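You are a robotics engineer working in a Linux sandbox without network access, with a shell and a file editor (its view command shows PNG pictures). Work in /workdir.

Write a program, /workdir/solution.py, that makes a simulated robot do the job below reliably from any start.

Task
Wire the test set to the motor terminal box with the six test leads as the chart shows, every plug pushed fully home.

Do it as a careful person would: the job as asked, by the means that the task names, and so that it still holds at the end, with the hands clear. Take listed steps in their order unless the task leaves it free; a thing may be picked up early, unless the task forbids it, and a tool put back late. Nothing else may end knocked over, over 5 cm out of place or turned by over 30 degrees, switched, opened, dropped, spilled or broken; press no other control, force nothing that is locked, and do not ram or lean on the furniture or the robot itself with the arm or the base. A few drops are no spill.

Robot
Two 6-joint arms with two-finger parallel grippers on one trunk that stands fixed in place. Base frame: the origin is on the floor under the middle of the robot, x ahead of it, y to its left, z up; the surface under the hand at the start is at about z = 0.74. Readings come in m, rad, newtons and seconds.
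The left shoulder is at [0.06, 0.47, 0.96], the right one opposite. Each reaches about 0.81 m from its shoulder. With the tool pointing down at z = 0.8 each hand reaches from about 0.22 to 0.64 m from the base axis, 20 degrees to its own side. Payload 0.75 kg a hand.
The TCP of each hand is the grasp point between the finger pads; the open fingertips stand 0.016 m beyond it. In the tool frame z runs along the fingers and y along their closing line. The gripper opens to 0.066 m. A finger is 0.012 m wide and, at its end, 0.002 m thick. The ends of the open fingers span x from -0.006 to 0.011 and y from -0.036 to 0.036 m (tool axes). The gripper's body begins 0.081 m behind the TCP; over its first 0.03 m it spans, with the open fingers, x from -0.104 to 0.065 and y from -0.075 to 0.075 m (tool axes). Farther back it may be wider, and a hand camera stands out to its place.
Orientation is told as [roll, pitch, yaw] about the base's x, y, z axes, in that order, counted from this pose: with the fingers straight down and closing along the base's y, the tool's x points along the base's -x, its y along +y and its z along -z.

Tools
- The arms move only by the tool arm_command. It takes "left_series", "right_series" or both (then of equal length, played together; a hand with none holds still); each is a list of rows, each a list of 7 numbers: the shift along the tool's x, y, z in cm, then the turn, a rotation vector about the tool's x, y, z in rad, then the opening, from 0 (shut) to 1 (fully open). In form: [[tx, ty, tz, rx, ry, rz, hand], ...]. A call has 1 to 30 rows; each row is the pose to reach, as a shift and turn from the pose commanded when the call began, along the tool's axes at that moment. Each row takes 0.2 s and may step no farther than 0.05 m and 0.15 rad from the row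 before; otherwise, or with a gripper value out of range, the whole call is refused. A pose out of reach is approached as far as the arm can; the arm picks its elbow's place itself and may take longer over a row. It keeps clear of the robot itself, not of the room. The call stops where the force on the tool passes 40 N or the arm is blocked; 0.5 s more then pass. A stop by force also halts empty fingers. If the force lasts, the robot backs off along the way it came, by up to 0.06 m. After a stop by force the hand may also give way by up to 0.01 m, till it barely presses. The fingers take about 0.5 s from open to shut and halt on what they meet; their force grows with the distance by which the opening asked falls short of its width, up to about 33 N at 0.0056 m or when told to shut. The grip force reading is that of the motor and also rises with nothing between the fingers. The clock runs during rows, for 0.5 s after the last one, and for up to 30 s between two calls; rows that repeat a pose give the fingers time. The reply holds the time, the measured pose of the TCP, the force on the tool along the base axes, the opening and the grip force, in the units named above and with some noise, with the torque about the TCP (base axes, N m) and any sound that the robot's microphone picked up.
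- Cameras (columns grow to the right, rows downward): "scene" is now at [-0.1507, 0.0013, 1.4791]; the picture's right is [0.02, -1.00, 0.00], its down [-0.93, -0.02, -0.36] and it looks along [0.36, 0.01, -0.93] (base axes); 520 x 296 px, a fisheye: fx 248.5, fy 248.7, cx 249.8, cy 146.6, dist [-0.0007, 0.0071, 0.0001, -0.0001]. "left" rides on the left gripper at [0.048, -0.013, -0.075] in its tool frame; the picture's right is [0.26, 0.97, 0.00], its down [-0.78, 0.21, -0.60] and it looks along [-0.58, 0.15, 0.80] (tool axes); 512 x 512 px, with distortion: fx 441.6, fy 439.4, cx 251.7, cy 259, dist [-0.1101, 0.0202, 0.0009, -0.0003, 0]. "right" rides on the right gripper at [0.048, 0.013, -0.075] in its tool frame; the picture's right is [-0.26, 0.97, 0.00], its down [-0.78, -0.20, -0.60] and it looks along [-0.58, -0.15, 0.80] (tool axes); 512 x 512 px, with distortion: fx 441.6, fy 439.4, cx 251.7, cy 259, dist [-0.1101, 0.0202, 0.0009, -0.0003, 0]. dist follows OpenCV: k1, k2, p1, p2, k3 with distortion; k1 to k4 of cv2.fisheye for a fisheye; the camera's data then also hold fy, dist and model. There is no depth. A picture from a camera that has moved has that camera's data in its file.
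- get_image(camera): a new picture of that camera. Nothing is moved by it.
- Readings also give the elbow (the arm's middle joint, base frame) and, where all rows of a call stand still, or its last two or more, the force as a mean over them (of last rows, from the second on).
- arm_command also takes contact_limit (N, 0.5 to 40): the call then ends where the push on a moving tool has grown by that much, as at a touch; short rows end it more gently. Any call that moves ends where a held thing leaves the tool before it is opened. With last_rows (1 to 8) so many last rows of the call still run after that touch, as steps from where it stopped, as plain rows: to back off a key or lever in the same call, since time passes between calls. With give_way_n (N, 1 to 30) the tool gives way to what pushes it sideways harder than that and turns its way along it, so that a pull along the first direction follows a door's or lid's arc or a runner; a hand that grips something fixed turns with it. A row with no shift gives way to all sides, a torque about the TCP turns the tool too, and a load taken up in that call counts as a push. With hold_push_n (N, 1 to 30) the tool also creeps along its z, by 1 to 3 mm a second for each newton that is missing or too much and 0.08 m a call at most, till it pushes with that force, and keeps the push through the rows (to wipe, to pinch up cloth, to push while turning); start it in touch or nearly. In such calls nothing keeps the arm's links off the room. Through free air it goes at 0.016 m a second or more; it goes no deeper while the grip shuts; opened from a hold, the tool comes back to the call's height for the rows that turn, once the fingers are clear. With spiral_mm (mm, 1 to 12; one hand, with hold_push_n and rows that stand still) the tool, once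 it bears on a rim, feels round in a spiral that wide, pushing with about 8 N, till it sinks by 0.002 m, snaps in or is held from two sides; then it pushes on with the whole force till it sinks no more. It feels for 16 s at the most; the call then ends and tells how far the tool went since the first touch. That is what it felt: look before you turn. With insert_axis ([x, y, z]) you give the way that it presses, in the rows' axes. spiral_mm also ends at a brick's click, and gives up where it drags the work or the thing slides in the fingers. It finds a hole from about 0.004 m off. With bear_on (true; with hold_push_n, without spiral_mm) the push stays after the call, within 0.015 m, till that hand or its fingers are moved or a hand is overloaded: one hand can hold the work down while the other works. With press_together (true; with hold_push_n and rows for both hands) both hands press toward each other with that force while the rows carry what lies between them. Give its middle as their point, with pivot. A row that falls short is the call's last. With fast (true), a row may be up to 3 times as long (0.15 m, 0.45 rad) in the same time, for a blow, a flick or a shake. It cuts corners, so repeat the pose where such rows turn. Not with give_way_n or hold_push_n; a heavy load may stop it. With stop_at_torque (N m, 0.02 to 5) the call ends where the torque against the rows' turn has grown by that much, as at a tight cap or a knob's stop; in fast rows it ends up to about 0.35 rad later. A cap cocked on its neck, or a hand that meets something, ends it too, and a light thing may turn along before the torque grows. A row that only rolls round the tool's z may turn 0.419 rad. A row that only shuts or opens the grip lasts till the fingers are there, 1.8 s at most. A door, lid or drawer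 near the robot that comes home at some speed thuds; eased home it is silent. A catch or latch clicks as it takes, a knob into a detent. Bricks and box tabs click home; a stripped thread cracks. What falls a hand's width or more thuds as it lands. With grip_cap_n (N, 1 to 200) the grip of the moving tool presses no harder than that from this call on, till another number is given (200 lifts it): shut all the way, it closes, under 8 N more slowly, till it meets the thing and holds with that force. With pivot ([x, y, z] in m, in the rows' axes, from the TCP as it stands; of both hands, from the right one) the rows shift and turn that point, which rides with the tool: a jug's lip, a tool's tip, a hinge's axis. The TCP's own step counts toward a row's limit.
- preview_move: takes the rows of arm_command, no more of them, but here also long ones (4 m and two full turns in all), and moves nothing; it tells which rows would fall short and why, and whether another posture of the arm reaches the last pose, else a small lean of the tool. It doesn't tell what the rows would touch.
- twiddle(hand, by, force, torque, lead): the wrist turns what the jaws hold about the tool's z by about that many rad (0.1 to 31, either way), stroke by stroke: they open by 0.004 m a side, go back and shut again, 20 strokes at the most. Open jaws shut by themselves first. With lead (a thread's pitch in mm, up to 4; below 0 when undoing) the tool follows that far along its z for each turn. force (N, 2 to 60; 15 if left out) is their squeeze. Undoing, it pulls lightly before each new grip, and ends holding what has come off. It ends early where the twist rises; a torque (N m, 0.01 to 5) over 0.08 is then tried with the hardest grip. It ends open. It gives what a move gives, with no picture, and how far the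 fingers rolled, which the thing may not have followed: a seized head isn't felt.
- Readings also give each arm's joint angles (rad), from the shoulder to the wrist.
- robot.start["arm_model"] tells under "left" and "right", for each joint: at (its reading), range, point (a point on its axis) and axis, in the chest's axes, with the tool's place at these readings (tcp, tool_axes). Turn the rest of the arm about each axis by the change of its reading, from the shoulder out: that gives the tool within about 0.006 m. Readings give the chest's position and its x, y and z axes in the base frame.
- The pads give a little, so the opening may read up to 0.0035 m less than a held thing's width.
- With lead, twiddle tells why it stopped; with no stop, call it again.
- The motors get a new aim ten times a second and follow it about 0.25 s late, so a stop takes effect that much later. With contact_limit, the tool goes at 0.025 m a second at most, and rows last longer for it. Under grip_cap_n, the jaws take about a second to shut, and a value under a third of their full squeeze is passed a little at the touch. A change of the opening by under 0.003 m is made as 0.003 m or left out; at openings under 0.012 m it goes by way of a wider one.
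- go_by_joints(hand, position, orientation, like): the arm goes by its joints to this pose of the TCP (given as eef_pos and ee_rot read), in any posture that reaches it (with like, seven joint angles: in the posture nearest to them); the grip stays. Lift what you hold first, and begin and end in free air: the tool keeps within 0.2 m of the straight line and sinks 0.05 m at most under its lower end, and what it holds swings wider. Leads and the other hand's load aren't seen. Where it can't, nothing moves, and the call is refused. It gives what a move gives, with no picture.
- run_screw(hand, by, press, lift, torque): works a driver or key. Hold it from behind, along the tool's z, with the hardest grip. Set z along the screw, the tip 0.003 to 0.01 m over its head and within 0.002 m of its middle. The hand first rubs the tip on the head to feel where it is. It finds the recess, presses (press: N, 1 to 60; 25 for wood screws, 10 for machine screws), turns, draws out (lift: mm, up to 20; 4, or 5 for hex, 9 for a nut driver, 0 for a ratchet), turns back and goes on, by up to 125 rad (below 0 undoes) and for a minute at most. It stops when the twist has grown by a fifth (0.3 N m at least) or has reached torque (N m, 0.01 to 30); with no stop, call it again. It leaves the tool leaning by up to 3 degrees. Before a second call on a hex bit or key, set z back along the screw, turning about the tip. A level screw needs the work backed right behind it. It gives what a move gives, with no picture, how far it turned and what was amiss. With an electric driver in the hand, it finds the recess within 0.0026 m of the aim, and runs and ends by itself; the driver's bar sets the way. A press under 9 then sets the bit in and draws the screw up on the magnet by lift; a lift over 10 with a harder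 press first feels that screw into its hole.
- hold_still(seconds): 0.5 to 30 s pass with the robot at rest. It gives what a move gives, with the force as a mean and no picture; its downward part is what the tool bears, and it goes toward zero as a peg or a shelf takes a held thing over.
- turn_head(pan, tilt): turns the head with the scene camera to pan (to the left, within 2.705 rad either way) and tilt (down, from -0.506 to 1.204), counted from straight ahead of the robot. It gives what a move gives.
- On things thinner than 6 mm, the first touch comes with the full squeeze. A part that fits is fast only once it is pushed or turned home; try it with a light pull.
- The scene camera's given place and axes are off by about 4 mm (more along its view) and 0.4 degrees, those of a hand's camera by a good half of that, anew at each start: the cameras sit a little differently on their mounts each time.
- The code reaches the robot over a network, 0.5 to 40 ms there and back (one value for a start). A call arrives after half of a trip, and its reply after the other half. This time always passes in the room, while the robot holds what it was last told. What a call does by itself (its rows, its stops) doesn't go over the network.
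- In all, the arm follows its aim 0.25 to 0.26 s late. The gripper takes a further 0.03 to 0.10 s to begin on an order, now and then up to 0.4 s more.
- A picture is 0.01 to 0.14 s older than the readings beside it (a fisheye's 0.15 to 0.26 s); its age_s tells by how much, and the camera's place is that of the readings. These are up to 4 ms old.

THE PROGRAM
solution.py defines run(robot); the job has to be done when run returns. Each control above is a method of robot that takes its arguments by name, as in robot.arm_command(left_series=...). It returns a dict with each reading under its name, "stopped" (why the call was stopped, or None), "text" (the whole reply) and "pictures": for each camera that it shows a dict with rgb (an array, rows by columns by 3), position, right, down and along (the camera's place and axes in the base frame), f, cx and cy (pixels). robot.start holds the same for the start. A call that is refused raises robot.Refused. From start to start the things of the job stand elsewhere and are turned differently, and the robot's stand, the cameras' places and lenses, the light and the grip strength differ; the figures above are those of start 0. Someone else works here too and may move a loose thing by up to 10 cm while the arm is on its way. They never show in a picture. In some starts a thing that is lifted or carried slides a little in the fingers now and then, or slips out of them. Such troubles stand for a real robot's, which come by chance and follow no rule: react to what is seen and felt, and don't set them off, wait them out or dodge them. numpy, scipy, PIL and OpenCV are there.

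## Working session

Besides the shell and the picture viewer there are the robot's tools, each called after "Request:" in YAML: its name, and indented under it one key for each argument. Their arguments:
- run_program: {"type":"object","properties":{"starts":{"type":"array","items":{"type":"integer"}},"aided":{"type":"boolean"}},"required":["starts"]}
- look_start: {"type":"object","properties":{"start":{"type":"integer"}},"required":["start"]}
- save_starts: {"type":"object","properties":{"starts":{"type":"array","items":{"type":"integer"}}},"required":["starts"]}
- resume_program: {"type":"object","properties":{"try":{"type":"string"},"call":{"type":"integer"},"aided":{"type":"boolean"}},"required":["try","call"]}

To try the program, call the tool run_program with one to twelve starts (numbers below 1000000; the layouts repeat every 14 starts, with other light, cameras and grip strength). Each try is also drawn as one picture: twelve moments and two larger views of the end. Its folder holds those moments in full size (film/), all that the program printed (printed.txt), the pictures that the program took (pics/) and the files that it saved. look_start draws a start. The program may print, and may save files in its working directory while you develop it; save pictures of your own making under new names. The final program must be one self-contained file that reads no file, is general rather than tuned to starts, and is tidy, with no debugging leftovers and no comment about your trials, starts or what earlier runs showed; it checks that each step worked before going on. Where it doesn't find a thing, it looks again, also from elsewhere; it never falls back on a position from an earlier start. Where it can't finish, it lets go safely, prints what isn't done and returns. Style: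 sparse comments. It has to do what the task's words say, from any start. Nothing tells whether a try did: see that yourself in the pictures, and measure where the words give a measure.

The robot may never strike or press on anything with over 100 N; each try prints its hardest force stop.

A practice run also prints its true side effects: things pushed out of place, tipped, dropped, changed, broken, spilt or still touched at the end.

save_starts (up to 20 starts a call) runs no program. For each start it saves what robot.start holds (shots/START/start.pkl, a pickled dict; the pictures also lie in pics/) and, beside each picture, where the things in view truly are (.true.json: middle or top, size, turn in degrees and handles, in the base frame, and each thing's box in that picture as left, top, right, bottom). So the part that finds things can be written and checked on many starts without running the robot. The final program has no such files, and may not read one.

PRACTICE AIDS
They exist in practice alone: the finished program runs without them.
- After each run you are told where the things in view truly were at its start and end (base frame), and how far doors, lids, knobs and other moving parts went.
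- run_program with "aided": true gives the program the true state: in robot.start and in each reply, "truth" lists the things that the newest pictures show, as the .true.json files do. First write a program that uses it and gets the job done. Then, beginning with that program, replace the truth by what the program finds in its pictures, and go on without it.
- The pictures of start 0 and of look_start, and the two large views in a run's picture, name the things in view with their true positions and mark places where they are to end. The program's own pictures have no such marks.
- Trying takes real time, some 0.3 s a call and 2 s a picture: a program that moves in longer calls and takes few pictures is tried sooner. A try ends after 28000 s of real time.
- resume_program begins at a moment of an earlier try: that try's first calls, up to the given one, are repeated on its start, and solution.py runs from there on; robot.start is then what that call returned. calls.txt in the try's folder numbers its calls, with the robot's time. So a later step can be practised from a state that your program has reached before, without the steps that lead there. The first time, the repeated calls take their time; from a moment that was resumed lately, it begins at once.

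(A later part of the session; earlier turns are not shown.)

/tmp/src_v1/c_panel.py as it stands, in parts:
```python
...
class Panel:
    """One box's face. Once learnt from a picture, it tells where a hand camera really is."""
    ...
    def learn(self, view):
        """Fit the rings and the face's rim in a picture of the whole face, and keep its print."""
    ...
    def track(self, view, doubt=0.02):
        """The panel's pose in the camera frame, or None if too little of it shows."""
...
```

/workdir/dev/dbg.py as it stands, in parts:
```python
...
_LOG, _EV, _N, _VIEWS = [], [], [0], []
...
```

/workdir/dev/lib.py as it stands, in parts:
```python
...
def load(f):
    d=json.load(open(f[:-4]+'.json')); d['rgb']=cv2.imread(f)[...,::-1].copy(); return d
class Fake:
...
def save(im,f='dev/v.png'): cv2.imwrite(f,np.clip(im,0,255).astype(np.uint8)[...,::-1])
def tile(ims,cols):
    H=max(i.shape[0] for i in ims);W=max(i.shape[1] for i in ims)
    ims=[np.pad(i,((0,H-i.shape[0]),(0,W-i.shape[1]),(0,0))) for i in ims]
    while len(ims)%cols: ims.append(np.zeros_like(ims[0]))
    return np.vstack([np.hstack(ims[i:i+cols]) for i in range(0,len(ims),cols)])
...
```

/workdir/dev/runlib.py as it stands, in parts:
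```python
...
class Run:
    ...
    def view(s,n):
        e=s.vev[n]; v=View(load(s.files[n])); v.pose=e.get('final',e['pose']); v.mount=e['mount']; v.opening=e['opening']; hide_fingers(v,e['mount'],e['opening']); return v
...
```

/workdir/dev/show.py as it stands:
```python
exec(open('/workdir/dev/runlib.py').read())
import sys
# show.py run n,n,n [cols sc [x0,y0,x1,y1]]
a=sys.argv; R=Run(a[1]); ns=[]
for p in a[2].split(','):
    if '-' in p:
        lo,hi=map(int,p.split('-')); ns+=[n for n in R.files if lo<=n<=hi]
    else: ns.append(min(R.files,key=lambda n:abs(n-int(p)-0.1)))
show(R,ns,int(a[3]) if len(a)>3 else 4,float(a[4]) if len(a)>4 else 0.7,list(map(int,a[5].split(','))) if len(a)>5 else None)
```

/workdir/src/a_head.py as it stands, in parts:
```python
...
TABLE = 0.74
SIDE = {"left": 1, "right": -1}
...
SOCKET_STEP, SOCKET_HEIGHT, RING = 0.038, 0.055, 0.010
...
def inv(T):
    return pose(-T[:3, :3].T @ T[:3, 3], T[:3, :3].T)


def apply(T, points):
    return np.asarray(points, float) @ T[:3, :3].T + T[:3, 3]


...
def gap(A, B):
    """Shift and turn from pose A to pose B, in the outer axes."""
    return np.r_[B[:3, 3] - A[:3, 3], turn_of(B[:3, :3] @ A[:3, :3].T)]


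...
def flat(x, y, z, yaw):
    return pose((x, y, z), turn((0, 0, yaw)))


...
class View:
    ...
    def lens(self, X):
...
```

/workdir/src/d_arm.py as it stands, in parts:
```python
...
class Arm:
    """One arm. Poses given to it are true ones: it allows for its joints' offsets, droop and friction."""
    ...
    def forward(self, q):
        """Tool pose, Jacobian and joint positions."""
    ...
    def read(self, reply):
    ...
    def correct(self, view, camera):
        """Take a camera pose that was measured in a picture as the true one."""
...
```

```bash
cd /workdir && python dev/show.py 012_start0 396-460 6 0.45; awk -F'[][]' '$2>=396 && $2<=460' runs/012_start0/log.txt | grep -v "track\|creep\|cand" | cut -c1-170 | sed 's/stops so far.*//' | head -90
```

```text
[396]   mv left [ 248.5  398.2 1053.2] q [0.55, -0.74, 2.23, -0.23, 1.36, 0.56] lag [2.7 1.8 4.9] F [-0.6 -1.2 -3.2] op 0.0655  
[397]   mv right [ 438.3 -237.1  892.2] q [0.57, 0.39, 1.6, -0.03, 1.14, 0.31] lag [8.3 1.4 8.1] F [-6.1 -4.2 -0.4] op 0.0659  
[398] plugs yellow [([475.0, -185.0], -74, 0.8)]
[398] == direct yellow right [ 0.4751 -0.1853] -74 (1, 0)
[398] !! setback no clear way to [ 0.47 -0.15  0.79]
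[399]   mv right [ 418.2 -180.4  889.2] q [0.7, 0.45, 1.52, -0.04, 1.17, 0.44] lag [ 8.6 -0.3 10.8] F [-7.  -5.4 -0.2] op 0.0659  
[400] plugs yellow [([475.0, -185.0], -75, 0.85)]
[401]   mv right [262.4 -13.2 945.7] q [1.17, 0.53, 1.19, -0.03, 1.42, 0.9] lag [ 4.3  0.9 11.8] F [-4.3 -9.4 -1.6] op 0.0659  
[402] == lay yellow right [ 0.4751 -0.1853] -75 to [ 0.31 -0.02] 0 0.09015
[403]   mv right [ 456.9 -165.2  787.7] q [0.9, 0.87, 1.26, -0.68, 1.29, 2.57] lag [ 5.3 -0.8 10.3] F [1.4 1.2 2.3] op 0.0242  
[404] refit [1.  0.5 1. ] [1. 1. 1.]
[404] hover [ 474.6 -185.7  748.6] -72.6 0.0005824
[405]   mv right [ 463.6 -172.2  777.1] q [0.9, 0.88, 1.31, -0.73, 1.23, 2.59] lag [ 5.1 -3.7  7.3] F [1.  1.4 3. ] op 0.0242  
[406] refit [1.  0.8 1. ] [1. 1. 1.]
[406] hover [ 473.7 -185.6  749.7] -72.22 0.0009661
[407]   mv right [ 468.  -178.3  764.8] q [0.89, 0.91, 1.32, -0.76, 1.2, 2.62] lag [ 5.9 -6.4  4.3] F [-1.1  0.9  5.4] op 0.0246  
[407] landed [-0.4  2.9  1.3]
[408]   mv right [ 468.1 -178.5  764.5] q [0.89, 0.91, 1.32, -0.76, 1.19, 2.62] lag [ 5.8 -6.3  4.6] F [-0.6  2.7  7. ] op 0.0125  
[409]   mv right [ 449.6 -158.5  800.7] q [0.93, 0.84, 1.3, -0.71, 1.28, 2.59] lag [ 7.8  6.9 24.1] F [-0.3 -0.6 -4.6] op 0.0129  
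[410] held [ -2.8  -0.1   4.3  18.2 -33.4 -20.6] [1.  0.6 1. ] [0.7 1.  1. ]
[411]   mv right [296.7 -22.7 787.6] q [1.31, 0.63, 1.81, -1.16, 0.59, 2.34] lag [ 9.6  3.9 10.4] F [-2.5 -6.2  3.5] op 0.0129  
[413]   mv right [300.  -24.5 763.7] q [1.3, 0.67, 1.81, -1.26, 0.54, 2.42] lag [ 5.6 -1.2  4.1] F [-0.9  0.6  4.1] op 0.0129  
[414]   mv right [299.8 -25.2 763.2] q [1.3, 0.68, 1.81, -1.26, 0.54, 2.42] lag [ 5.7 -0.5  4.6] F [-0.5 -2.6  0. ] op 0.0238  
[415]   mv right [290.2 -30.3 773.4] q [1.31, 0.63, 1.85, -1.23, 0.56, 2.4] lag [-15.5  -4.2  44.3] F [ 2.9  6.2 -6.4] op 0.0238  right hand out of reach, approached as f
[416]   mv right [289.9 -30.5 772.5] q [1.31, 0.64, 1.85, -1.24, 0.55, 2.41] lag [-67.8 -27.5 116.4] F [ 1.9  5.  -2.9] op 0.0238  right hand out of reach, approached as 
[417]   mv right [297.  -16.8 763.2] q [1.31, 0.69, 1.79, -1.28, 0.55, 2.43] lag [-20.9  -5.  136.9] F [ 2.8  5.1 -2.3] op 0.0254 stopped in row 3 (right hand): the force
[418]   mv right [290.4 -28.5 773. ] q [1.32, 0.64, 1.85, -1.26, 0.56, 2.43] lag [-72.9 -22.3 116.2] F [ 2.6  6.  -5.5] op 0.0655  right hand out of reach, approached as 
[419]   mv right [293.8 -24.  767.8] q [1.32, 0.67, 1.82, -1.29, 0.57, 2.44] lag [-35.5  39.5 197.4] F [-1.7 -3.4  3.4] op 0.0655 stopped in row 3 (right hand): the force
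[420]   mv right [291.6 -27.8 769. ] q [1.32, 0.66, 1.84, -1.28, 0.57, 2.44] lag [-24.  -23.9 156.9] F [ 2.5  6.  -5.3] op 0.0655  right hand out of reach, approached as 
[421] plugs yellow [([302.0, -30.0], 1, 0.7)]
[421] == direct yellow right [ 0.3024 -0.0303] 1 (1, 0)
[422]   mv right [304.2 -24.6 762.9] q [1.34, 0.72, 1.81, -1.45, 0.66, 2.73] lag [ 3.1 -4.5 48.7] F [-0.5 -6.2  3.1] op 0.0238  right hand out of reach, approached as far
[423] refit [0.6 1.  0.5] [0.8 1.  1. ]
[423] hover [306.7 -24.8 748.9] 12.83 0.006958
[424]   mv right [304.8 -22.8 764.1] q [1.34, 0.72, 1.8, -1.45, 0.66, 2.73] lag [21.9  1.  20.5] F [-0.8 -5.8  4.1] op 0.0238  right hand out of reach, approached as far 
[424] landed [0.2 2.4 3.8]
[425]   mv right [304.7 -22.5 764.2] q [1.34, 0.72, 1.8, -1.46, 0.66, 2.74] lag [22.   0.7 20.4] F [-1.3 -5.9  3.4] op 0.0121  
[426]   mv right [304.5 -22.1 764.4] q [1.34, 0.72, 1.8, -1.46, 0.66, 2.75] lag [ -2.9 -10.9  62. ] F [-0.9 -3.9  2.3] op 0.0121  right hand out of reach, approached as f
[427] held [   1.     1.    -3.8  -38.1  -47.9 -109.1] [0.2838 0.2667 0.5161] [0.6 0.7 1. ]
[427] !! setback the yellow plug is no longer seen in the fingers
[428]   mv right [304.9 -22.  764.5] q [1.34, 0.72, 1.8, -1.46, 0.66, 2.75] lag [67.9  1.  40.1] F [-0.9 -3.9  3. ] op 0.0121  right hand out of reach, approached as far 
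[430]   mv right [304.9 -21.9 764.6] q [1.34, 0.72, 1.8, -1.46, 0.66, 2.75] lag [68.1 -0.3 11.5] F [-0.3 -3.6  2.9] op 0.0121  right hand out of reach, approached as far 
[431]   mv right [305.1 -21.3 765.2] q [1.34, 0.72, 1.8, -1.47, 0.67, 2.75] lag [68.  -0.9 10.9] F [-0.1 -3.9  3.3] op 0.0238  
[432]   mv right [305.1 -21.2 765.2] q [1.34, 0.72, 1.8, -1.47, 0.67, 2.75] lag [-24.7 -10.1  55.6] F [-0.1 -5.4  3.2] op 0.0238  right hand out of reach, approached as f
[433]   mv right [305.1 -21.1 765.2] q [1.34, 0.72, 1.8, -1.47, 0.67, 2.75] lag [-100.3  -36.   128.8] F [-1.  -3.5  2.8] op 0.0238  right hand out of reach, approached a
[434]   mv right [305.2 -21.1 765.2] q [1.34, 0.72, 1.8, -1.47, 0.67, 2.76] lag [-100.4  -35.9  128.8] F [ 1.  -4.9  2.6] op 0.0238  right hand out of reach, approached a
[435]   mv right [303.5 -12.4 771. ] q [1.35, 0.72, 1.79, -1.48, 0.67, 2.75] lag [-21.3 -10.1 136.7] F [1.2 2.6 3.9] op 0.0651  right hand out of reach, approached as far
[436] plugs yellow [([304.0, -25.0], 0, 0.67)]
[436] == direct yellow right [ 0.3038 -0.0251] 0 (1, 0)
[437]   mv right [302.5 -16.9 766.3] q [1.35, 0.72, 1.79, -1.47, 0.67, 2.75] lag [  9.8 -14.5  47.2] F [0.5 1.7 2.6] op 0.0242  right hand out of reach, approached as far
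[438] refit [0.4416 0.75   0.5   ] [0.8 1.  1. ]
[438] !! setback the yellow plug is not where it was
[439]   mv right [302.9 -16.1 767.1] q [1.35, 0.72, 1.79, -1.47, 0.67, 2.75] lag [-96.4 -37.9 128.5] F [-0.1  0.2  1.6] op 0.0242  right hand out of reach, approached as 
[440]   mv right [302.9 -16.2 767.1] q [1.35, 0.72, 1.79, -1.47, 0.67, 2.75] lag [-97.5 -38.6 128.4] F [0.8 2.  2.6] op 0.0242  right hand out of reach, approached as far
[441]   mv right [302.4 -12.5 771. ] q [1.35, 0.72, 1.79, -1.48, 0.67, 2.75] lag [-24.9 -16.4 142.7] F [1.3 2.4 4.4] op 0.0651  right hand out of reach, approached as far
[442] plugs yellow [([304.0, -23.0], -1, 0.66)]
[442] == direct yellow right [ 0.3038 -0.0231] -1 (1, 0)
[443]   mv right [302.1 -15.8 767.3] q [1.35, 0.72, 1.79, -1.47, 0.67, 2.75] lag [ 6.  -5.1 56. ] F [0.4 1.7 2.8] op 0.0242  right hand out of reach, approached as far as
[444] refit [0.5854 0.     0.5   ] [0.9 0.  1. ]
[444] hover [304.1 -13.8 751.2] 3.967 0.009232
[445]   mv right [302.3 -14.8 768.6] q [1.35, 0.72, 1.79, -1.47, 0.67, 2.75] lag [16.6  1.9 47.2] F [-0.8  2.1  2.1] op 0.0242  right hand out of reach, approached as far
[446] refit [0.6585 0.     0.    ] [0.8913 0.     0.    ]
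[446] hover [306.4 -13.6 750.4] 3.247 0.002347
[447]   mv right [302.4 -14.6 768.7] q [1.35, 0.72, 1.79, -1.47, 0.67, 2.75] lag [19.3  3.4 50.1] F [-0.1  2.1  3. ] op 0.0242  right hand out of reach, approached as far
[448] refit [0.7195 0.     0.5   ] [0.9 0.  1. ]
[448] hover [306.2 -13.6 750.4] 3.754 0.0002511
[449]   mv right [302.3 -14.7 768.5] q [1.35, 0.72, 1.79, -1.47, 0.67, 2.75] lag [19.3  4.5 53.9] F [0.4 2.6 2.8] op 0.0242  right hand out of reach, approached as far as
[450] refit [0.675 0.    0.   ] [0.8791 0.     0.    ]
[450] hover [306.4 -13.7 750.3] 3.561 0.0002132
[451]   mv right [302.2 -14.7 768.6] q [1.35, 0.72, 1.79, -1.47, 0.67, 2.75] lag [19.6  5.3 57. ] F [0.4 2.2 2.2] op 0.0242  right hand out of reach, approached as far as
[452] refit [0.6463 0.     0.    ] [0.8913 0.     0.    ]
[452] hover [306.5 -13.6 750.4] 3.343 0.0001132
[453]   mv right [302.2 -14.7 768.7] q [1.35, 0.72, 1.79, -1.47, 0.67, 2.75] lag [19.4  5.5 59.3] F [-0.7  1.8  2.7] op 0.0242  right hand out of reach, approached as far
[454]   mv right [302.2 -14.7 768.7] q [1.35, 0.72, 1.79, -1.47, 0.67, 2.75] lag [27.1  7.4 37.4] F [0.  1.8 2.9] op 0.0242  right hand out of reach, approached as far as
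[454] landed [ 6.  -0.5  6.8]
[455]   mv right [302.2 -14.8 768.6] q [1.35, 0.72, 1.79, -1.47, 0.67, 2.75] lag [27.1  7.5 37.5] F [0.3 2.8 1.4] op 0.0117  the right wrist leant on something, up to 6 N
[456]   mv right [302.2 -14.8 768.5] q [1.35, 0.72, 1.79, -1.47, 0.67, 2.75] lag [-7.  -6.  76.7] F [1.1 3.2 0.9] op 0.0117  right hand out of reach, approached as far as
[457] held [  3.2   2.   -4.2  -8.1 -58.7  17.7] [0.1343 0.375  0.8333] [0.6 1.  1. ]
[457] !! setback the yellow plug is no longer seen in the fingers
[458]   mv right [302.1 -14.9 768.4] q [1.35, 0.72, 1.79, -1.47, 0.67, 2.75] lag [73.2  3.3 55.3] F [-0.4  2.5  1. ] op 0.0117  right hand out of reach, approached as far
[460]   mv right [302.1 -14.9 768.5] q [1.35, 0.72, 1.79, -1.47, 0.67, 2.75] lag [70.4  2.1 24.5] F [-0.2  3.3  0.8] op 0.0117  right hand out of reach, approached as far
```

View /workdir/dev/v.png

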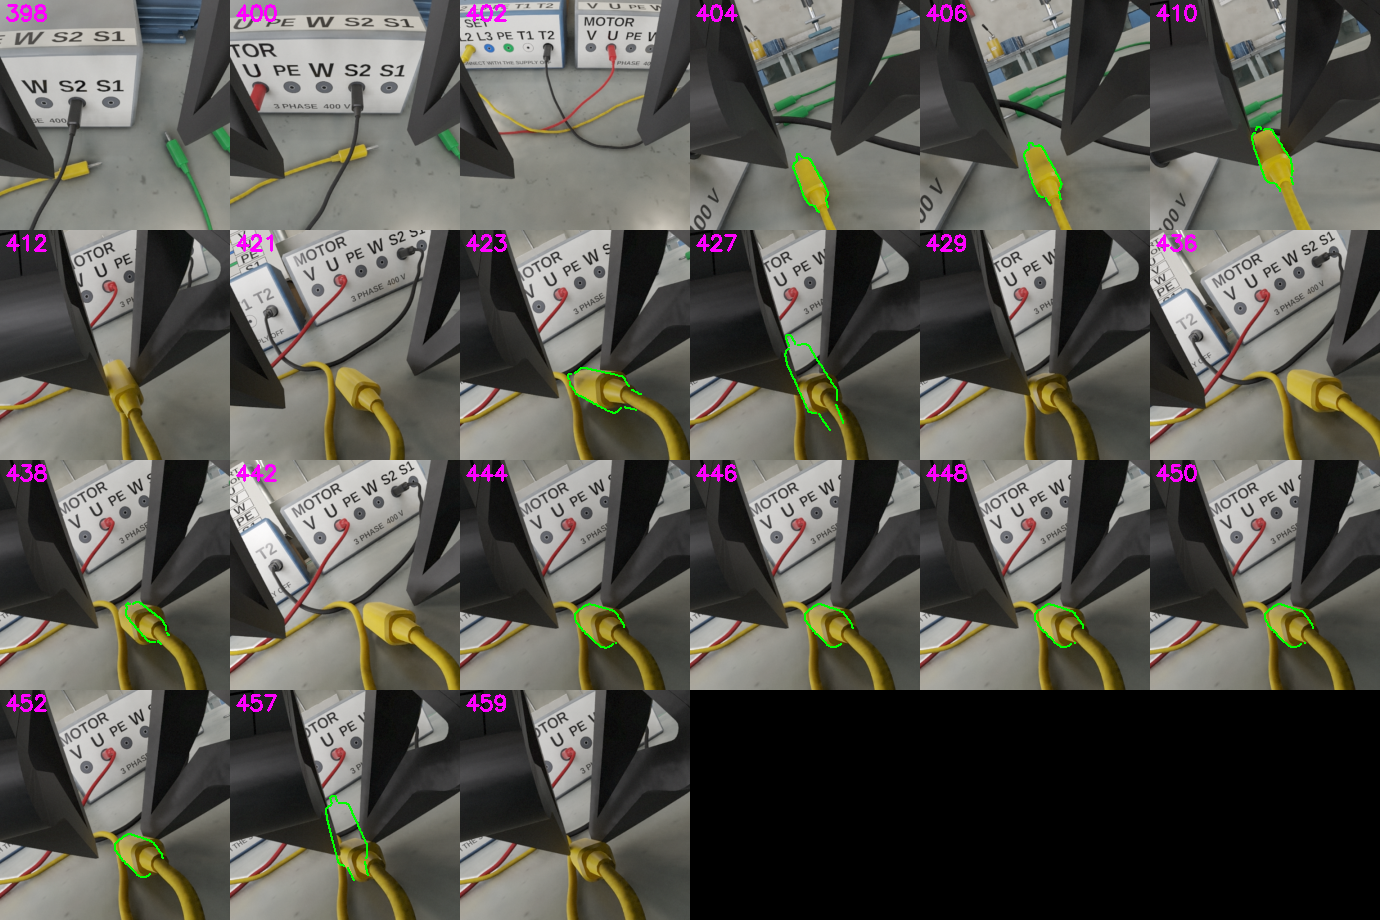

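```bash
cd /workdir && awk -F'[][]' '$2>=415 && $2<=420' runs/012_start0/log.txt | grep "mv" | cut -c120-700; echo; for s in 0 1 2 3 4 5; do echo "-- $s"; grep "  mv" runs/012_start$s/log.txt | sed 's/.* op [0-9.]* *//; s/stops so far[^a-z]*\(, the hardest at [0-9]* N\)\?//g; s/[0-9][0-9.]*/#/g' | cut -c1-170 | sort | uniq -c | sort -rn | head -7; done
```

```text
op 0.0238  right hand out of reach, approached as far as the arm can: row 2 (row 2: the arm would meet the robot's body; short by 0.009 m and 0.0 rad) stops so far: 1, the hardest at 40 N
 op 0.0238  right hand out of reach, approached as far as the arm can: row 2 (row 2: the arm would meet the robot's body; short by 0.011 m and 0.0 rad) stops so far: 1, the hardest at 40 N
 op 0.0254 stopped in row 3 (right hand): the force on the tool passed its limit at 63 N (the readings are from after the stop); the commanded pose is now the measured one stops so far: 2, the hardest at 63 N stopped in row 3 (right hand): the force on the tool passed its limit at 63 N (the readings are from after the stop); the commanded pose is now the measured one
 op 0.0655  right hand out of reach, approached as far as the arm can: row 1 (row 1: the arm would meet the robot's body; short by 0.009 m and 0.0 rad) stops so far: 2, the hardest at 63 N
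 op 0.0655 stopped in row 3 (right hand): the force on the tool passed its limit at 57 N (the readings are from after the stop); the commanded pose is now the measured one stops so far: 3, the hardest at 63 N stopped in row 3 (right hand): the force on the tool passed its limit at 57 N (the readings are from after the stop); the commanded pose is now the measured one
 op 0.0655  right hand out of reach, approached as far as the arm can: row 1 (row 1: the arm would meet the robot's body; short by 0.029 m and 0.017 rad) stops so far: 3, the hardest at 63 N

-- 0
   1743 
     40 right hand out of reach, approached as far as the arm can: row # (row #: the arm would meet the robot's body; short by # m and # rad) 
     14 right hand out of reach, approached as far as the arm can: row # (row #: the arm would meet the robot's body; short by # m and # rad) the right wrist leant on something, 
     10 heard: snap 
      5 right hand out of reach, approached as far as the arm can: row # (row #: joint # at its end (# is at the shoulder); short by # m and # rad) 
      3 stopped in row # (right hand): the force on the tool passed its limit at # N (the readings are from after the stop); the commanded pose is now the measured one  stopped i
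      3 stopped in row # (left hand): the arm was blocked; the commanded pose is now the measured one  stopped in row # (left hand): the arm was blocked; the commanded pose is no
-- 1
    939 
      8 heard: snap 
      5 right hand out of reach, approached as far as the arm can: row # (row #: the arm would meet the robot's body; short by # m and # rad) 
      3 stopped in row # (left hand): the force on the tool passed its limit at # N (the readings are from after the stop); the commanded pose is now the measured one  stopped in
      3 heard: snap
      2 stopped in row # (right hand): the force on the tool passed its limit at # N (the readings are from after the stop); the commanded pose is now the measured one  stopped i
      2 heard: thud 
-- 2
    523 
      9 heard: snap 
      3 heard: snap
      1 stopped in row # (right hand): the arm was blocked; the commanded pose is now the measured one stopped in row # (right hand): the arm was blocked; the commanded pose is n
      1 stopped in row # (left hand): the arm was blocked; the commanded pose is now the measured one stopped in row # (left hand): the arm was blocked; the commanded pose is now
-- 3
    717 
      9 heard: snap 
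      2 stopped in row # (left hand): the arm was blocked; the commanded pose is now the measured one stopped in row # (left hand): the arm was blocked; the commanded pose is now
      2 heard: snap
      1 stopped in row # (right hand): the arm was blocked; the commanded pose is now the measured one stopped in row # (right hand): the arm was blocked; the commanded pose is n
      1 stopped in row # (right hand): the arm was blocked; the commanded pose is now the measured one heard: snap stopped in row # (right hand): the arm was blocked; the command
-- 4
    441 
     11 heard: snap
      2 stopped in row # (left hand): the arm was blocked; the commanded pose is now the measured one  stopped in row # (left hand): the arm was blocked; the commanded pose is no
      1 stopped in row # (left hand): the force on the tool passed its limit at # N (the readings are from after the stop); the commanded pose is now the measured one  stopped in
      1 heard: snap 
-- 5
    645 
      6 heard: snap 
      5 heard: snap
      2 stopped in row # (left hand): the arm was blocked; the commanded pose is now the measured one stopped in row # (left hand): the arm was blocked; the commanded pose is now
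      1 stopped in row # (right hand): the held thing left the tool; the commanded pose is now the measured one stopped in row # (right hand): the held thing left the tool; the c
      1 stopped in row # (right hand): the arm was blocked; the commanded pose is now the measured one heard: snap  stopped in row # (right hand): the arm was blocked; the comman
      1 stopped in row # (right hand): the arm was blocked; the commanded pose is now the measured one  stopped in row # (right hand): the arm was blocked; the commanded pose is 
```

```bash
cd /workdir && cat > dev/lg.sh <<'E'
#!/bin/bash
# lg.sh run lo hi [exclude]
awk -F'[][]' -v a=$2 -v b=$3 '$2>=a && $2<=b' runs/$1*/log.txt | grep -v "track\|creep\|cand${4:+\\|$4}" | sed 's/stops so far[^a-z]*\(, the hardest at [0-9]* N\)\?//g; s/ lag \[[^]]*\]//; s/  */ /g' | cut -c1-${W:-165}
E
chmod +x dev/lg.sh; python dev/show.py 012_start0 753-803 6 0.45; dev/lg.sh 012_start0 753 805 "mv"
```

```text
[753] plugs white [([338.0, 35.0], -24, 0.86)]
[753] == direct white right [0.338 0.0349] -24 (1, 5)
[757] refit [1. 1. 0.9] [1. 1. 1.]
[757] hover [333.9 37.6 750.4] -25.32 0.004865
[759] refit [1. 1. 0.9] [1. 1. 1.]
[759] hover [334. 37.4 750. ] -25.37 0.000209
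[761] refit [1. 1. 0.9] [1. 1. 1.]
[761] hover [333.9 37.3 749.9] -25.28 0.000181
[762] landed [-0.3 2.6 4.7]
[765] held [ 0.2 0.1 7. 29.3 7.2 -28.6] [1. 1. 1.] [0.7 1. 1. ]
[767] held [ 0. 0. 0. 1.1 -0.2 1.4] [0.8 1. 1. ] [0.7 1. 1. ]
[769] held [-0.0073 0.009 0.0136 0.5863 -0.1938 0.5345] [1. 0.7 1. ] [0.7 1. 1. ]
[771] held [ 0.0002 0.0036 0.0213 0.569 -0.1577 0.5438] [0.8 1. 0.9] [0.7 1. 1. ]
[773] held [-0.0144 -0.0075 0.0075 0.6259 -0.2438 0.6366] [0.8 1. 0.9] [0.7 1. 1. ]
[773] tip -0.018 [-16.1 0.1 1.6]
[775] held [-0.0105 -0.0167 0.0016 0.5951 -0.3561 0.6109] [0.8 1. 1. ] [0.7 1. 1. ]
[775] tip -0.011 [-10.3 1.8 1.1]
[777] held [ 0.0012 -0.0012 0.0085 0.3454 -0.2281 0.1691] [0.9 1. 1. ] [0.7 1. 1. ]
[777] tip -0.005 [-5.1 -0.7 0.3]
[779] held [ 0.004 -0.0088 0.0081 0.4456 -0.3259 0.3409] [0.9 1. 1. ] [0.7 1. 1. ]
[779] tip -0.001 [-0.3205 0.5704 0.8319]
[781] held [-0.0011 -0.0006 0.0065 0.3676 -0.2542 0.2507] [0.8 1. 1. ] [0.7 1. 1. ]
[781] feel 0 [ 3.8 -1.1 0.3] [-5.5 -3.9 1.6]
[783] push 7 14.81 [-6.3 -3.9 1.4]
[785] push 13 18.18 [-18.7 -5.4 3.2]
[787] push 18 18.49 [-15.3 0.5 2.1]
[789] push 22 18.39 [-17.2 1.4 0.1]
[792] seat [-8.4 -0.1 -0. 76.1 2.7 24.7] [0.0952 0. 0.44 ] [1. 0. 1.]
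[792] == seated white (1, 5) None
[796] seat [ 4.8 -0.1 0. -448.5 0.6 2.3] [0.0842 0. 0.2963] [1. 0. 1.]
[798] seat [-13.1 -0.9 -0.2 324. -3.4 29.5] [0.1818 0. 0.3125] [1. 0. 1.]
[800] seat [ 1.7 -0.3 0.1 268.6 10.2 21.2] [0.0909 0. 0.0312] [1. 0. 1.]
[800] == check white (1, 5) []
[802] seat [ -2.9 -0.3 0.1 163.2 0.2 5.6] [0.0706 0. 0.1429] [1. 0. 1.]
[802] !! setback the white plug is not in its socket
[805] plugs white [([502.0, -217.0], -31, 0.85)]
[805] !! setback the white plug is out of reach
```

View /workdir/dev/v.png

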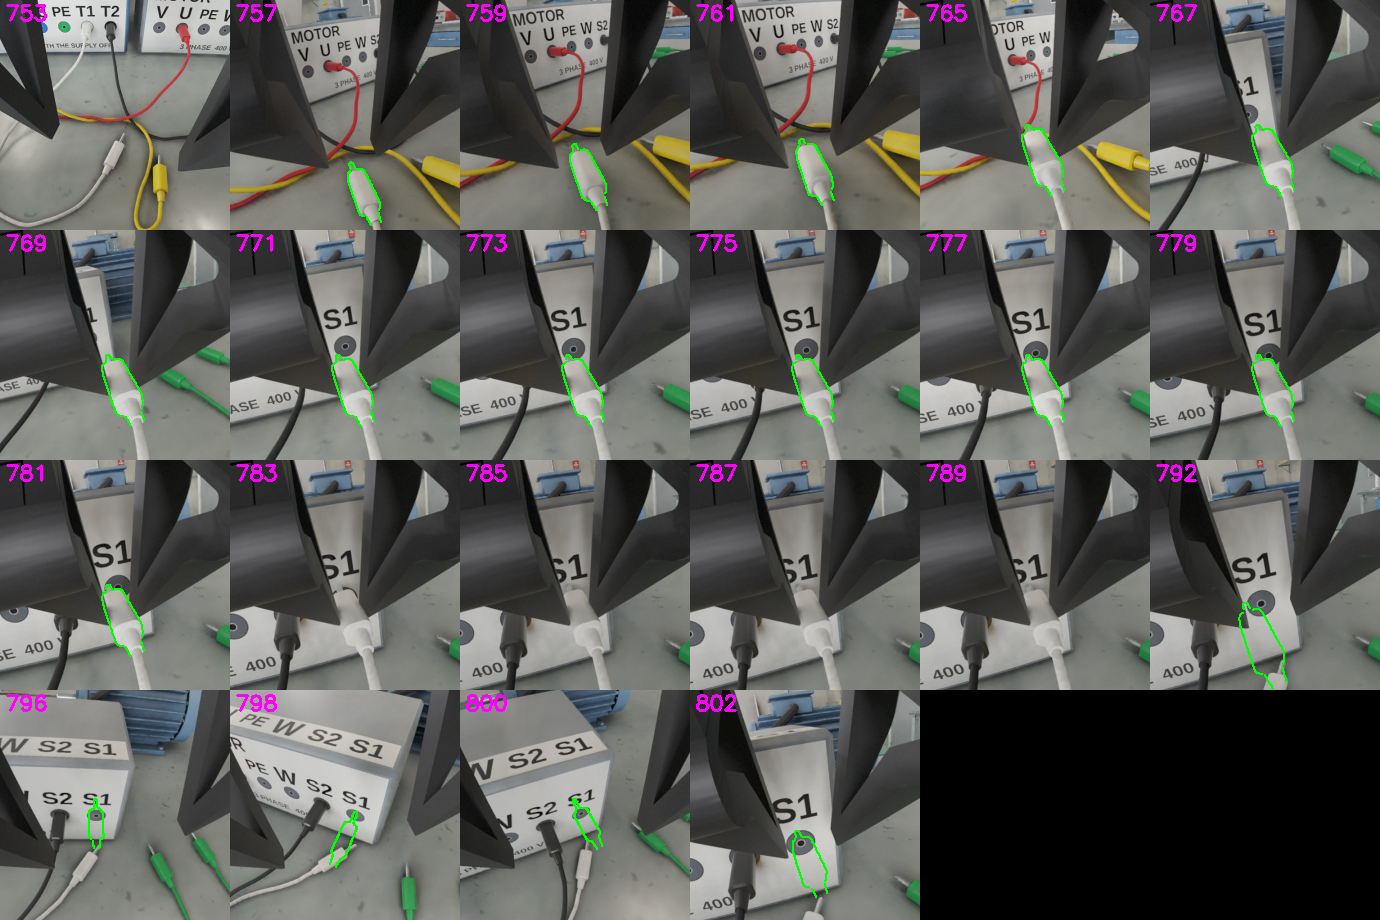

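```bash
cd /workdir && awk -F'[][]' '$2>=765 && $2<=792' runs/012_start0/log.txt | grep "track" | cut -c1-150; cat > dev/trk.py <<'E'
exec(open('/workdir/dev/runlib.py').read())
import sys
R=Run(sys.argv[1])
print([ (e['n'],e['kind']) for e in R.ev if e['kind'] not in('view','move','fit')][:5])
E
python dev/trk.py 012_start0; grep "panels\|learn\|mount" runs/012_start0/log.txt | cut -c1-250
```

```text
[765] track True 500 465 0.9319 219.8 0.1135 [-0.3  0.1 -0.6  0.4  1.1 -0.7]
[767] track True 596 201 0.4497 62.84 0.6545 [  6.6   7.   -5.2 -81.5   7.1   2. ]
[767] track False 596 106 0.1809 41.99 0.8883 [  0.6  -2.7   5.7  48.5 -32.5   7. ]
[769] track True 552 192 0.5393 83.89 0.3562 [  6.4   8.2  -8.3 -63.4   0.6  -7.7]
[771] track True 574 229 0.4249 65.71 0.9904 [ -4.3  -0.5   4.8 -76.2  13.1  22.8]
[771] track False 574 201 0.3635 57.35 0.8623 [  0.   -0.4   4.1 -40.6  15.4  17. ]
[773] track False 499 135 0.2812 22.29 1.009 [ 1.9  0.8  3.9 -3.2  3.3  2.7]
[773] track True 499 160 0.334 61.25 1.253 [ -4.6   1.4   7.3 -18.7   2.7  26.3]
[775] track False 513 157 0.3084 36.61 0.9736 [ 0.6  1.6  6.  -5.1 -0.3  6.4]
[775] track True 513 181 0.3635 64.18 1.229 [ -4.1   1.7   7.2 -28.   12.6  24.9]
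[777] track False 487 137 0.2896 24.95 1.233 [ 1.2  3.  -0.7 -9.  -1.5  2.4]
[777] track True 487 156 0.3326 59.17 1.297 [ -4.8   1.5   8.1 -25.1  10.3  25.9]
[779] track False 497 160 0.332 41.76 0.9285 [ 1.7  2.6  1.8 -7.5 -7.2 -1. ]
[779] track True 497 139 0.362 33.02 1.027 [-12.6   5.6   3.  -13.  -12.6  -5.5]
[781] track False 505 167 0.3568 43.58 0.8686 [ 1.5  3.3  1.1 -9.  -5.9  1. ]
[781] track True 505 141 0.3643 31.51 1.135 [-12.    5.3   4.9 -12.6 -18.9 -10.3]
[783] track False 452 168 0.401 40.46 0.6543 [  2.5   0.    8.7 -11.4   5.6  -4.9]
[783] track True 452 129 0.3805 45.06 1.194 [-12.1   6.6   5.7 -12.6 -25.4 -22. ]
[785] track False 439 77 0.186 33.14 1.294 [ 1.8 -1.3  6.9 -3.7 -1.1 -8.3]
[785] track True 439 124 0.3839 35.6 1.035 [-12.6   7.    5.6 -11.4 -19.1 -16.8]
[787] track False 434 68 0.1646 17.11 0.9996 [ -4.3  -1.4   1.6   3.6  -4.4 -11.2]
[787] track True 434 123 0.3856 37.56 1.005 [-12.7   7.5   5.1 -11.8 -19.1 -19.1]
[789] track False 432 82 0.2005 29.36 0.4291 [ -4.9  -1.1   4.8  -0.2  -3.3 -11.3]
[789] track True 432 117 0.3679 34.09 1.028 [-12.6   7.4   5.3 -11.9 -17.9 -19.4]
[792] track True 518 154 0.3581 53.96 0.904 [ -3.3   8.9   1.3  54.7  -3.6 -12.5]
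[792] track False 518 102 0.2161 29.22 1.117 [ -2.7   3.4   4.5  87.2 -43.4  14.1]
[]
[6] learn [1. 1. 1. 1. 0. 1. 1. 1. 1. 1.] 0.07159 1
[10] mount left 0.7977 [-0.617  -0.7088  0.5057  0.118   0.0133 -0.2213]
[14] learn [1. 1. 1. 1. 1. 1. 1. 1. 1. 1.] 0.09971 1
[18] mount right 0.9222 [-5.8 -0.   2.8  0.1 -0.  -0.1]
[20] panels [ 0.548  0.141  0.     0.548 -0.131  0.   ] [ 0.5377  0.1366 -0.0018  0.537  -0.134  -0.0034] [[0], [0, 1], [0], [1], [0, 1], [1]] [-0.7 -0.4 -0.1 -0.7 -0.3 -0.1 -0.4  0.6  0.2 -0.   0.7  0.2 -0.3  1.2  0.1 -0.5  0.9 -0.7  0.2  0.7  0.3  
```

```bash
cd /workdir && cat > dev/relearn.py <<'E'
exec(open('/workdir/dev/runlib.py').read())
import re
def panels_of(R):
    """Re-learn the panels of a run from its pictures."""
    log=open(R.dir+'/log.txt').read()
    x=np.array(re.search(r'panels \[[^\]]*\] \[([^\]]*)\]',log).group(1).split(),float).reshape(2,3)
    ns=[int(n) for n in re.findall(r'\[(\d+)\] learn',log)]
    P=[Panel(flat(a,b,TABLE+SOCKET_HEIGHT,c)) for a,b,c in x]
    for k,name in enumerate(SIDE):
        n=[n for n in ns if R.vev[n]['arm']==name][-1]; v=R.view(n); v.pose=R.vev[n]['pose']
        assert P[k].learn(v)
    return P
def overlay(v,P,T,sc=1.0):
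    im=cv2.resize(255*(v.rgb/255)**0.7,None,fx=sc,fy=sc); im[cv2.resize(v.free,im.shape[1::-1])<0.5]*=(0.6,0.6,1)
    for u in v.lens(apply(T,P.marks))*sc:
        x,y=u.round().astype(int)
        if 0<=x<im.shape[1] and 0<=y<im.shape[0]: im[y:y+2,x:x+2]=(255,0,0)
    return im[::-1,::-1]
E
cat > dev/t20.py <<'E'
exec(open('/workdir/dev/relearn.py').read())
R=Run('012_start0'); P=panels_of(R); out=[]
for n in (767,769,771,779):
    v=R.view(n); v.pose=R.vev[n]['pose']; out.append(overlay(v,P[1],inv(v.pose)@P[1].pose,0.8))
for n in (767,769,771,779):
    v=R.view(n); v.pose=R.vev[n]['pose']; T=P[1].track(v,0.04); print(_LOG[-1])
    out.append(overlay(v,P[1],T if T is not None else inv(v.pose)@P[1].pose,0.8))
save(tile(out,4))
E
python dev/t20.py
```

```text
[0] track True 304 113 0.4934 40.33 0.6187 [   6.8    6.3   -5.1 -106.9   -4.9    3.1]
[0] track True 579 204 0.5204 88.54 0.3163 [  6.4   7.5  -9.6 -98.6  -2.3  -3. ]
[0] track False 578 152 0.2784 21.64 1.298 [ -0.6  -0.9  -1.7 -89.1  54.8  31.1]
[0] track True 525 211 0.4658 62.24 0.7261 [ -9.1   1.3   9.  -81.4 -89.8 -26.3]
```

View /workdir/dev/v.png

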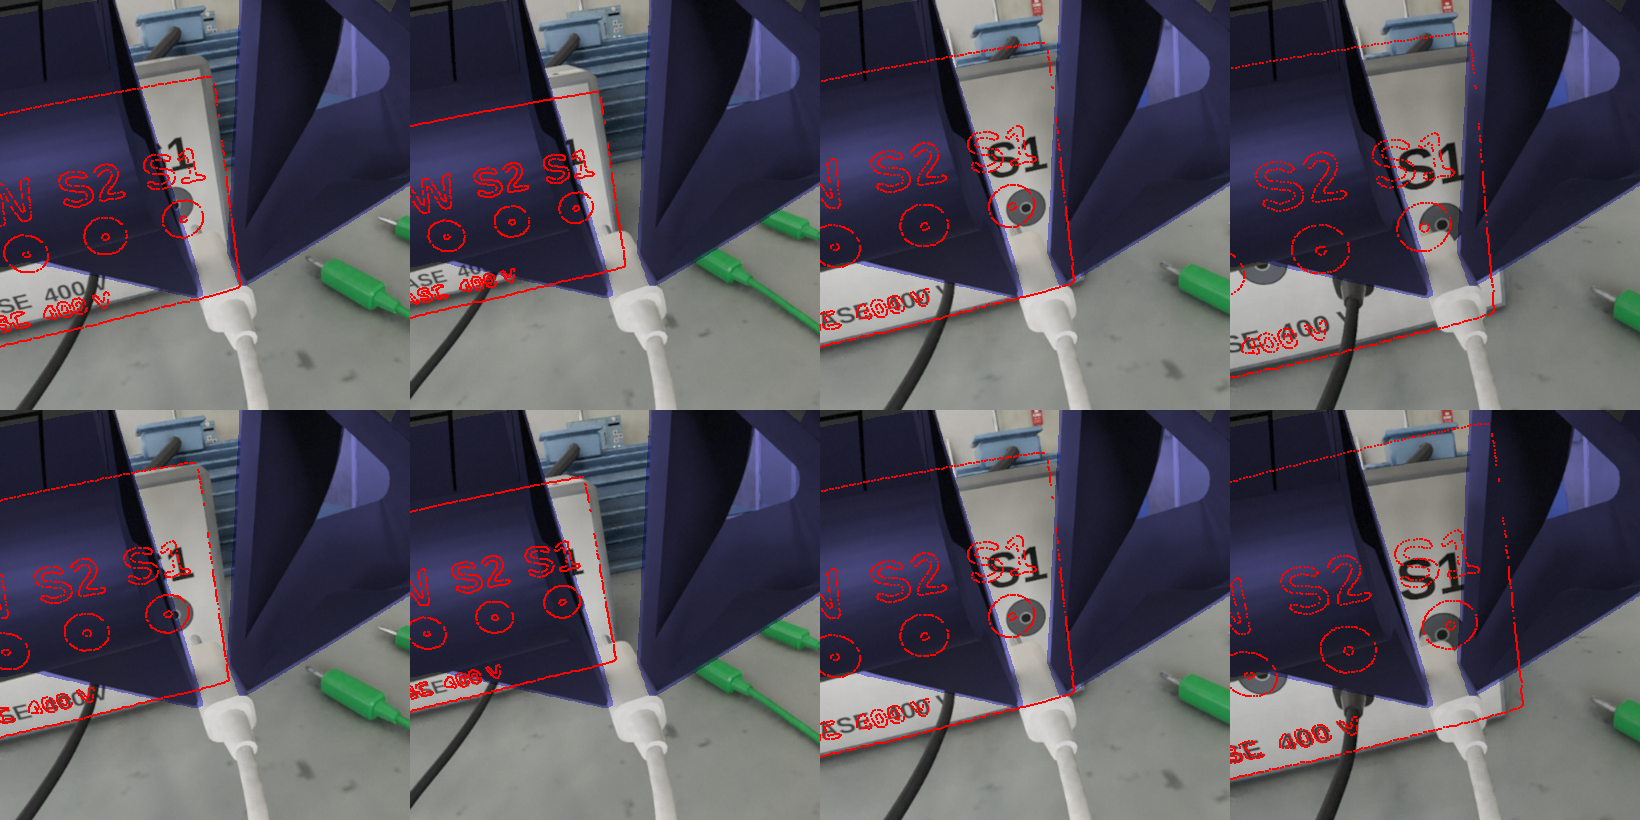

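```bash
cd /workdir && cat > dev/t21.py <<'E'
exec(open('/workdir/dev/runlib.py').read())
import re,sys
def obs(name):
    R=Run(name); log=open(R.dir+'/log.txt').read()
    good={}
    for n,rest in re.findall(r'\[(\d+)\] track \w+ (.*)',log):
        w=rest.split(); good[int(n)]=(float(w[2]),int(w[1]),float(w[3]))
    out={'left':[],'right':[]}
    for n,e in R.vev.items():
        if n>22 and n in good and good[n][0]>0.7 and good[n][2]>60 and 'final' in e: out[e['arm']].append(e)
    return out
for s in range(6):
    O=obs(f'012_start{s}')
    for name in O:
        a=Arm(Fake(s),name); E=O[name]; offs=[]; err=[]
        for e in E:
            a.q=e['q']; a.mount=e['mount']; a.offset=e['offset'].copy(); v=type('V',(),{})()
            a.correct(v,e['final']); offs.append(a.offset.copy()); err.append(gap(e['pose'],e['final']))
        offs=np.array(offs)*1e3; err=np.array(err)*1e3
        t=np.linalg.norm(err[:,:3],axis=1); r=np.linalg.norm(err[:,3:],axis=1)
        print(s,name[0],len(E),'mean',offs.mean(0).round(),'sd',offs.std(0).round(1),'err p90/max',np.percentile(t,[90,100]).round(1),np.percentile(r,[90,100]).round())
pickle.dump({s:obs(f'012_start{s}') for s in range(6)},open('/tmp/obs012.pkl','wb'))
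E
python dev/t21.py; cat runs/012_*/log.txt | grep " track " | awk '{print $6}' | python -c "
import sys,numpy as np
x=np.array([float(l) for l in sys.stdin]); print(np.histogram(x,np.arange(0,1.01,0.1))[0])"
```

```text
0 l 508 mean [-21. -17.  23.  50. -27. -17.] sd [ 7.6  6.5 12.   6.6  7.9 13. ] err p90/max [10.6 14.5] [ 9. 66.]
0 r 451 mean [-16.   3.  -4.  32.   8. -15.] sd [3.6 4.3 7.3 8.4 6.7 9.7] err p90/max [ 3.9 18.2] [ 12. 159.]
1 l 241 mean [-16. -15.  26.  21. -63.  33.] sd [ 8.8  6.3 12.8 13.   6.9 18.1] err p90/max [10.4 16.6] [13. 78.]
1 r 132 mean [ 18.  10. -13. -59.   6.  -3.] sd [ 2.7  6.7 14.8 13.   9.8 12.8] err p90/max [ 5.5 43.3] [15. 68.]
2 l 169 mean [-4.  7. -6.  1.  0. 19.] sd [2.5 3.3 5.8 7.6 4.5 8.6] err p90/max [2.9 5.6] [10. 26.]
2 r 128 mean [  7.  -2.   7. -29. -11.   5.] sd [1.8 3.  6.  5.8 5.  6.9] err p90/max [2.1 9.4] [ 8. 45.]
3 l 128 mean [ -1.  -4.   8.   3. -12. -19.] sd [ 5.6  9.5 13.8  9.2  9.4 20.2] err p90/max [ 3.3 25.7] [ 11. 147.]
3 r 181 mean [-24.  -7.   5.  66.  -3. -21.] sd [ 2.8  5.   7.1 15.2  4.7 15.2] err p90/max [ 3.7 17.6] [10. 79.]
4 l 173 mean [ 16.  -3.   8. -48. -22.  29.] sd [2.2 4.6 6.2 7.8 5.7 8.5] err p90/max [2.7 6.1] [10. 30.]
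4 r 76 mean [  1.   1.  -2.  -8. -13.  63.] sd [3.3 3.2 5.5 7.5 4.8 9.3] err p90/max [4.2 7.5] [12. 60.]
5 l 112 mean [  4.   5.  -9.  -3.  14. -29.] sd [2.7 2.5 5.4 6.1 4.  6.4] err p90/max [3.  4.1] [ 6. 33.]
5 r 257 mean [ 23.  -3.   8. -65.  -9. -19.] sd [ 2.6  4.9  8.1 11.   6.3 13.3] err p90/max [ 3.8 19.4] [14. 80.]
[  21   75   71   60   24   45  207  729 1132  829]
```

```bash
cd /workdir && cat > dev/t22.py <<'E'
exec(open('/workdir/dev/runlib.py').read())
O=pickle.load(open('/tmp/obs012.pkl','rb')); res={}
for s in O:
    for name,E in O[s].items():
        a=Arm(Fake(s),name); Q=[];D=[]; first=[]
        for e in E[:200]:
            a.q=e['q']; a.mount=e['mount']; a.offset=e['offset'].copy(); v=type('V',(),{})(); a.correct(v,e['final'])
            far=not Q or np.abs(e['q']-Q[-1]).max()>0.25
            if Q and far and sum(first)>=3:
                q,d,f=np.array(Q),np.array(D),np.array(first)
                def kern(sig,eps,sel):
                    w=np.exp(-0.5*(((q[sel]-e['q'])*[1,1,1,.5,.5,.3])**2).sum(1)/sig**2)+eps; return w@d[sel]/w.sum()
                al=np.ones(len(q),bool)
                for k,p in dict(used=e['offset'],last=d[-1],med=np.median(d,0),mean=d.mean(0),meanf=d[f].mean(0),k2=kern(0.2,0.01,f),k3=kern(0.3,0.01,f),k1=kern(0.12,0.003,f),k2a=kern(0.2,0.01,al)).items():
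                    g=gap(a.forward(e['q']+p)[0],e['final']@inv(e['mount']))*1e3
                    res.setdefault(k,[]).append((np.linalg.norm(g[:3]),np.linalg.norm(g[3:])))
            Q.append(e['q']); D.append(a.offset.copy()); first.append(far)
for k,r in res.items():
    r=np.array(r); print(k,len(r),np.percentile(r[:,0],[50,90,99]).round(1),np.percentile(r[:,1],[50,90,99]).round())
E
python dev/t22.py
```

```text
used 631 [ 2.3  6.2 15.4] [ 6. 17. 56.]
last 631 [ 2.2  6.2 14.7] [ 6. 17. 50.]
med 631 [ 1.8  4.  14. ] [ 6. 12. 22.]
mean 631 [ 1.7  3.9 12.6] [ 5. 13. 24.]
meanf 631 [ 1.8  3.8 12.7] [ 5. 11. 24.]
k2 631 [0.9 2.6 8.7] [ 3.  9. 23.]
k3 631 [1.  2.6 7.7] [ 3.  9. 21.]
k1 631 [0.8 2.7 8.8] [ 2. 10. 24.]
k2a 631 [0.9 2.8 8.7] [ 3. 10. 23.]
```

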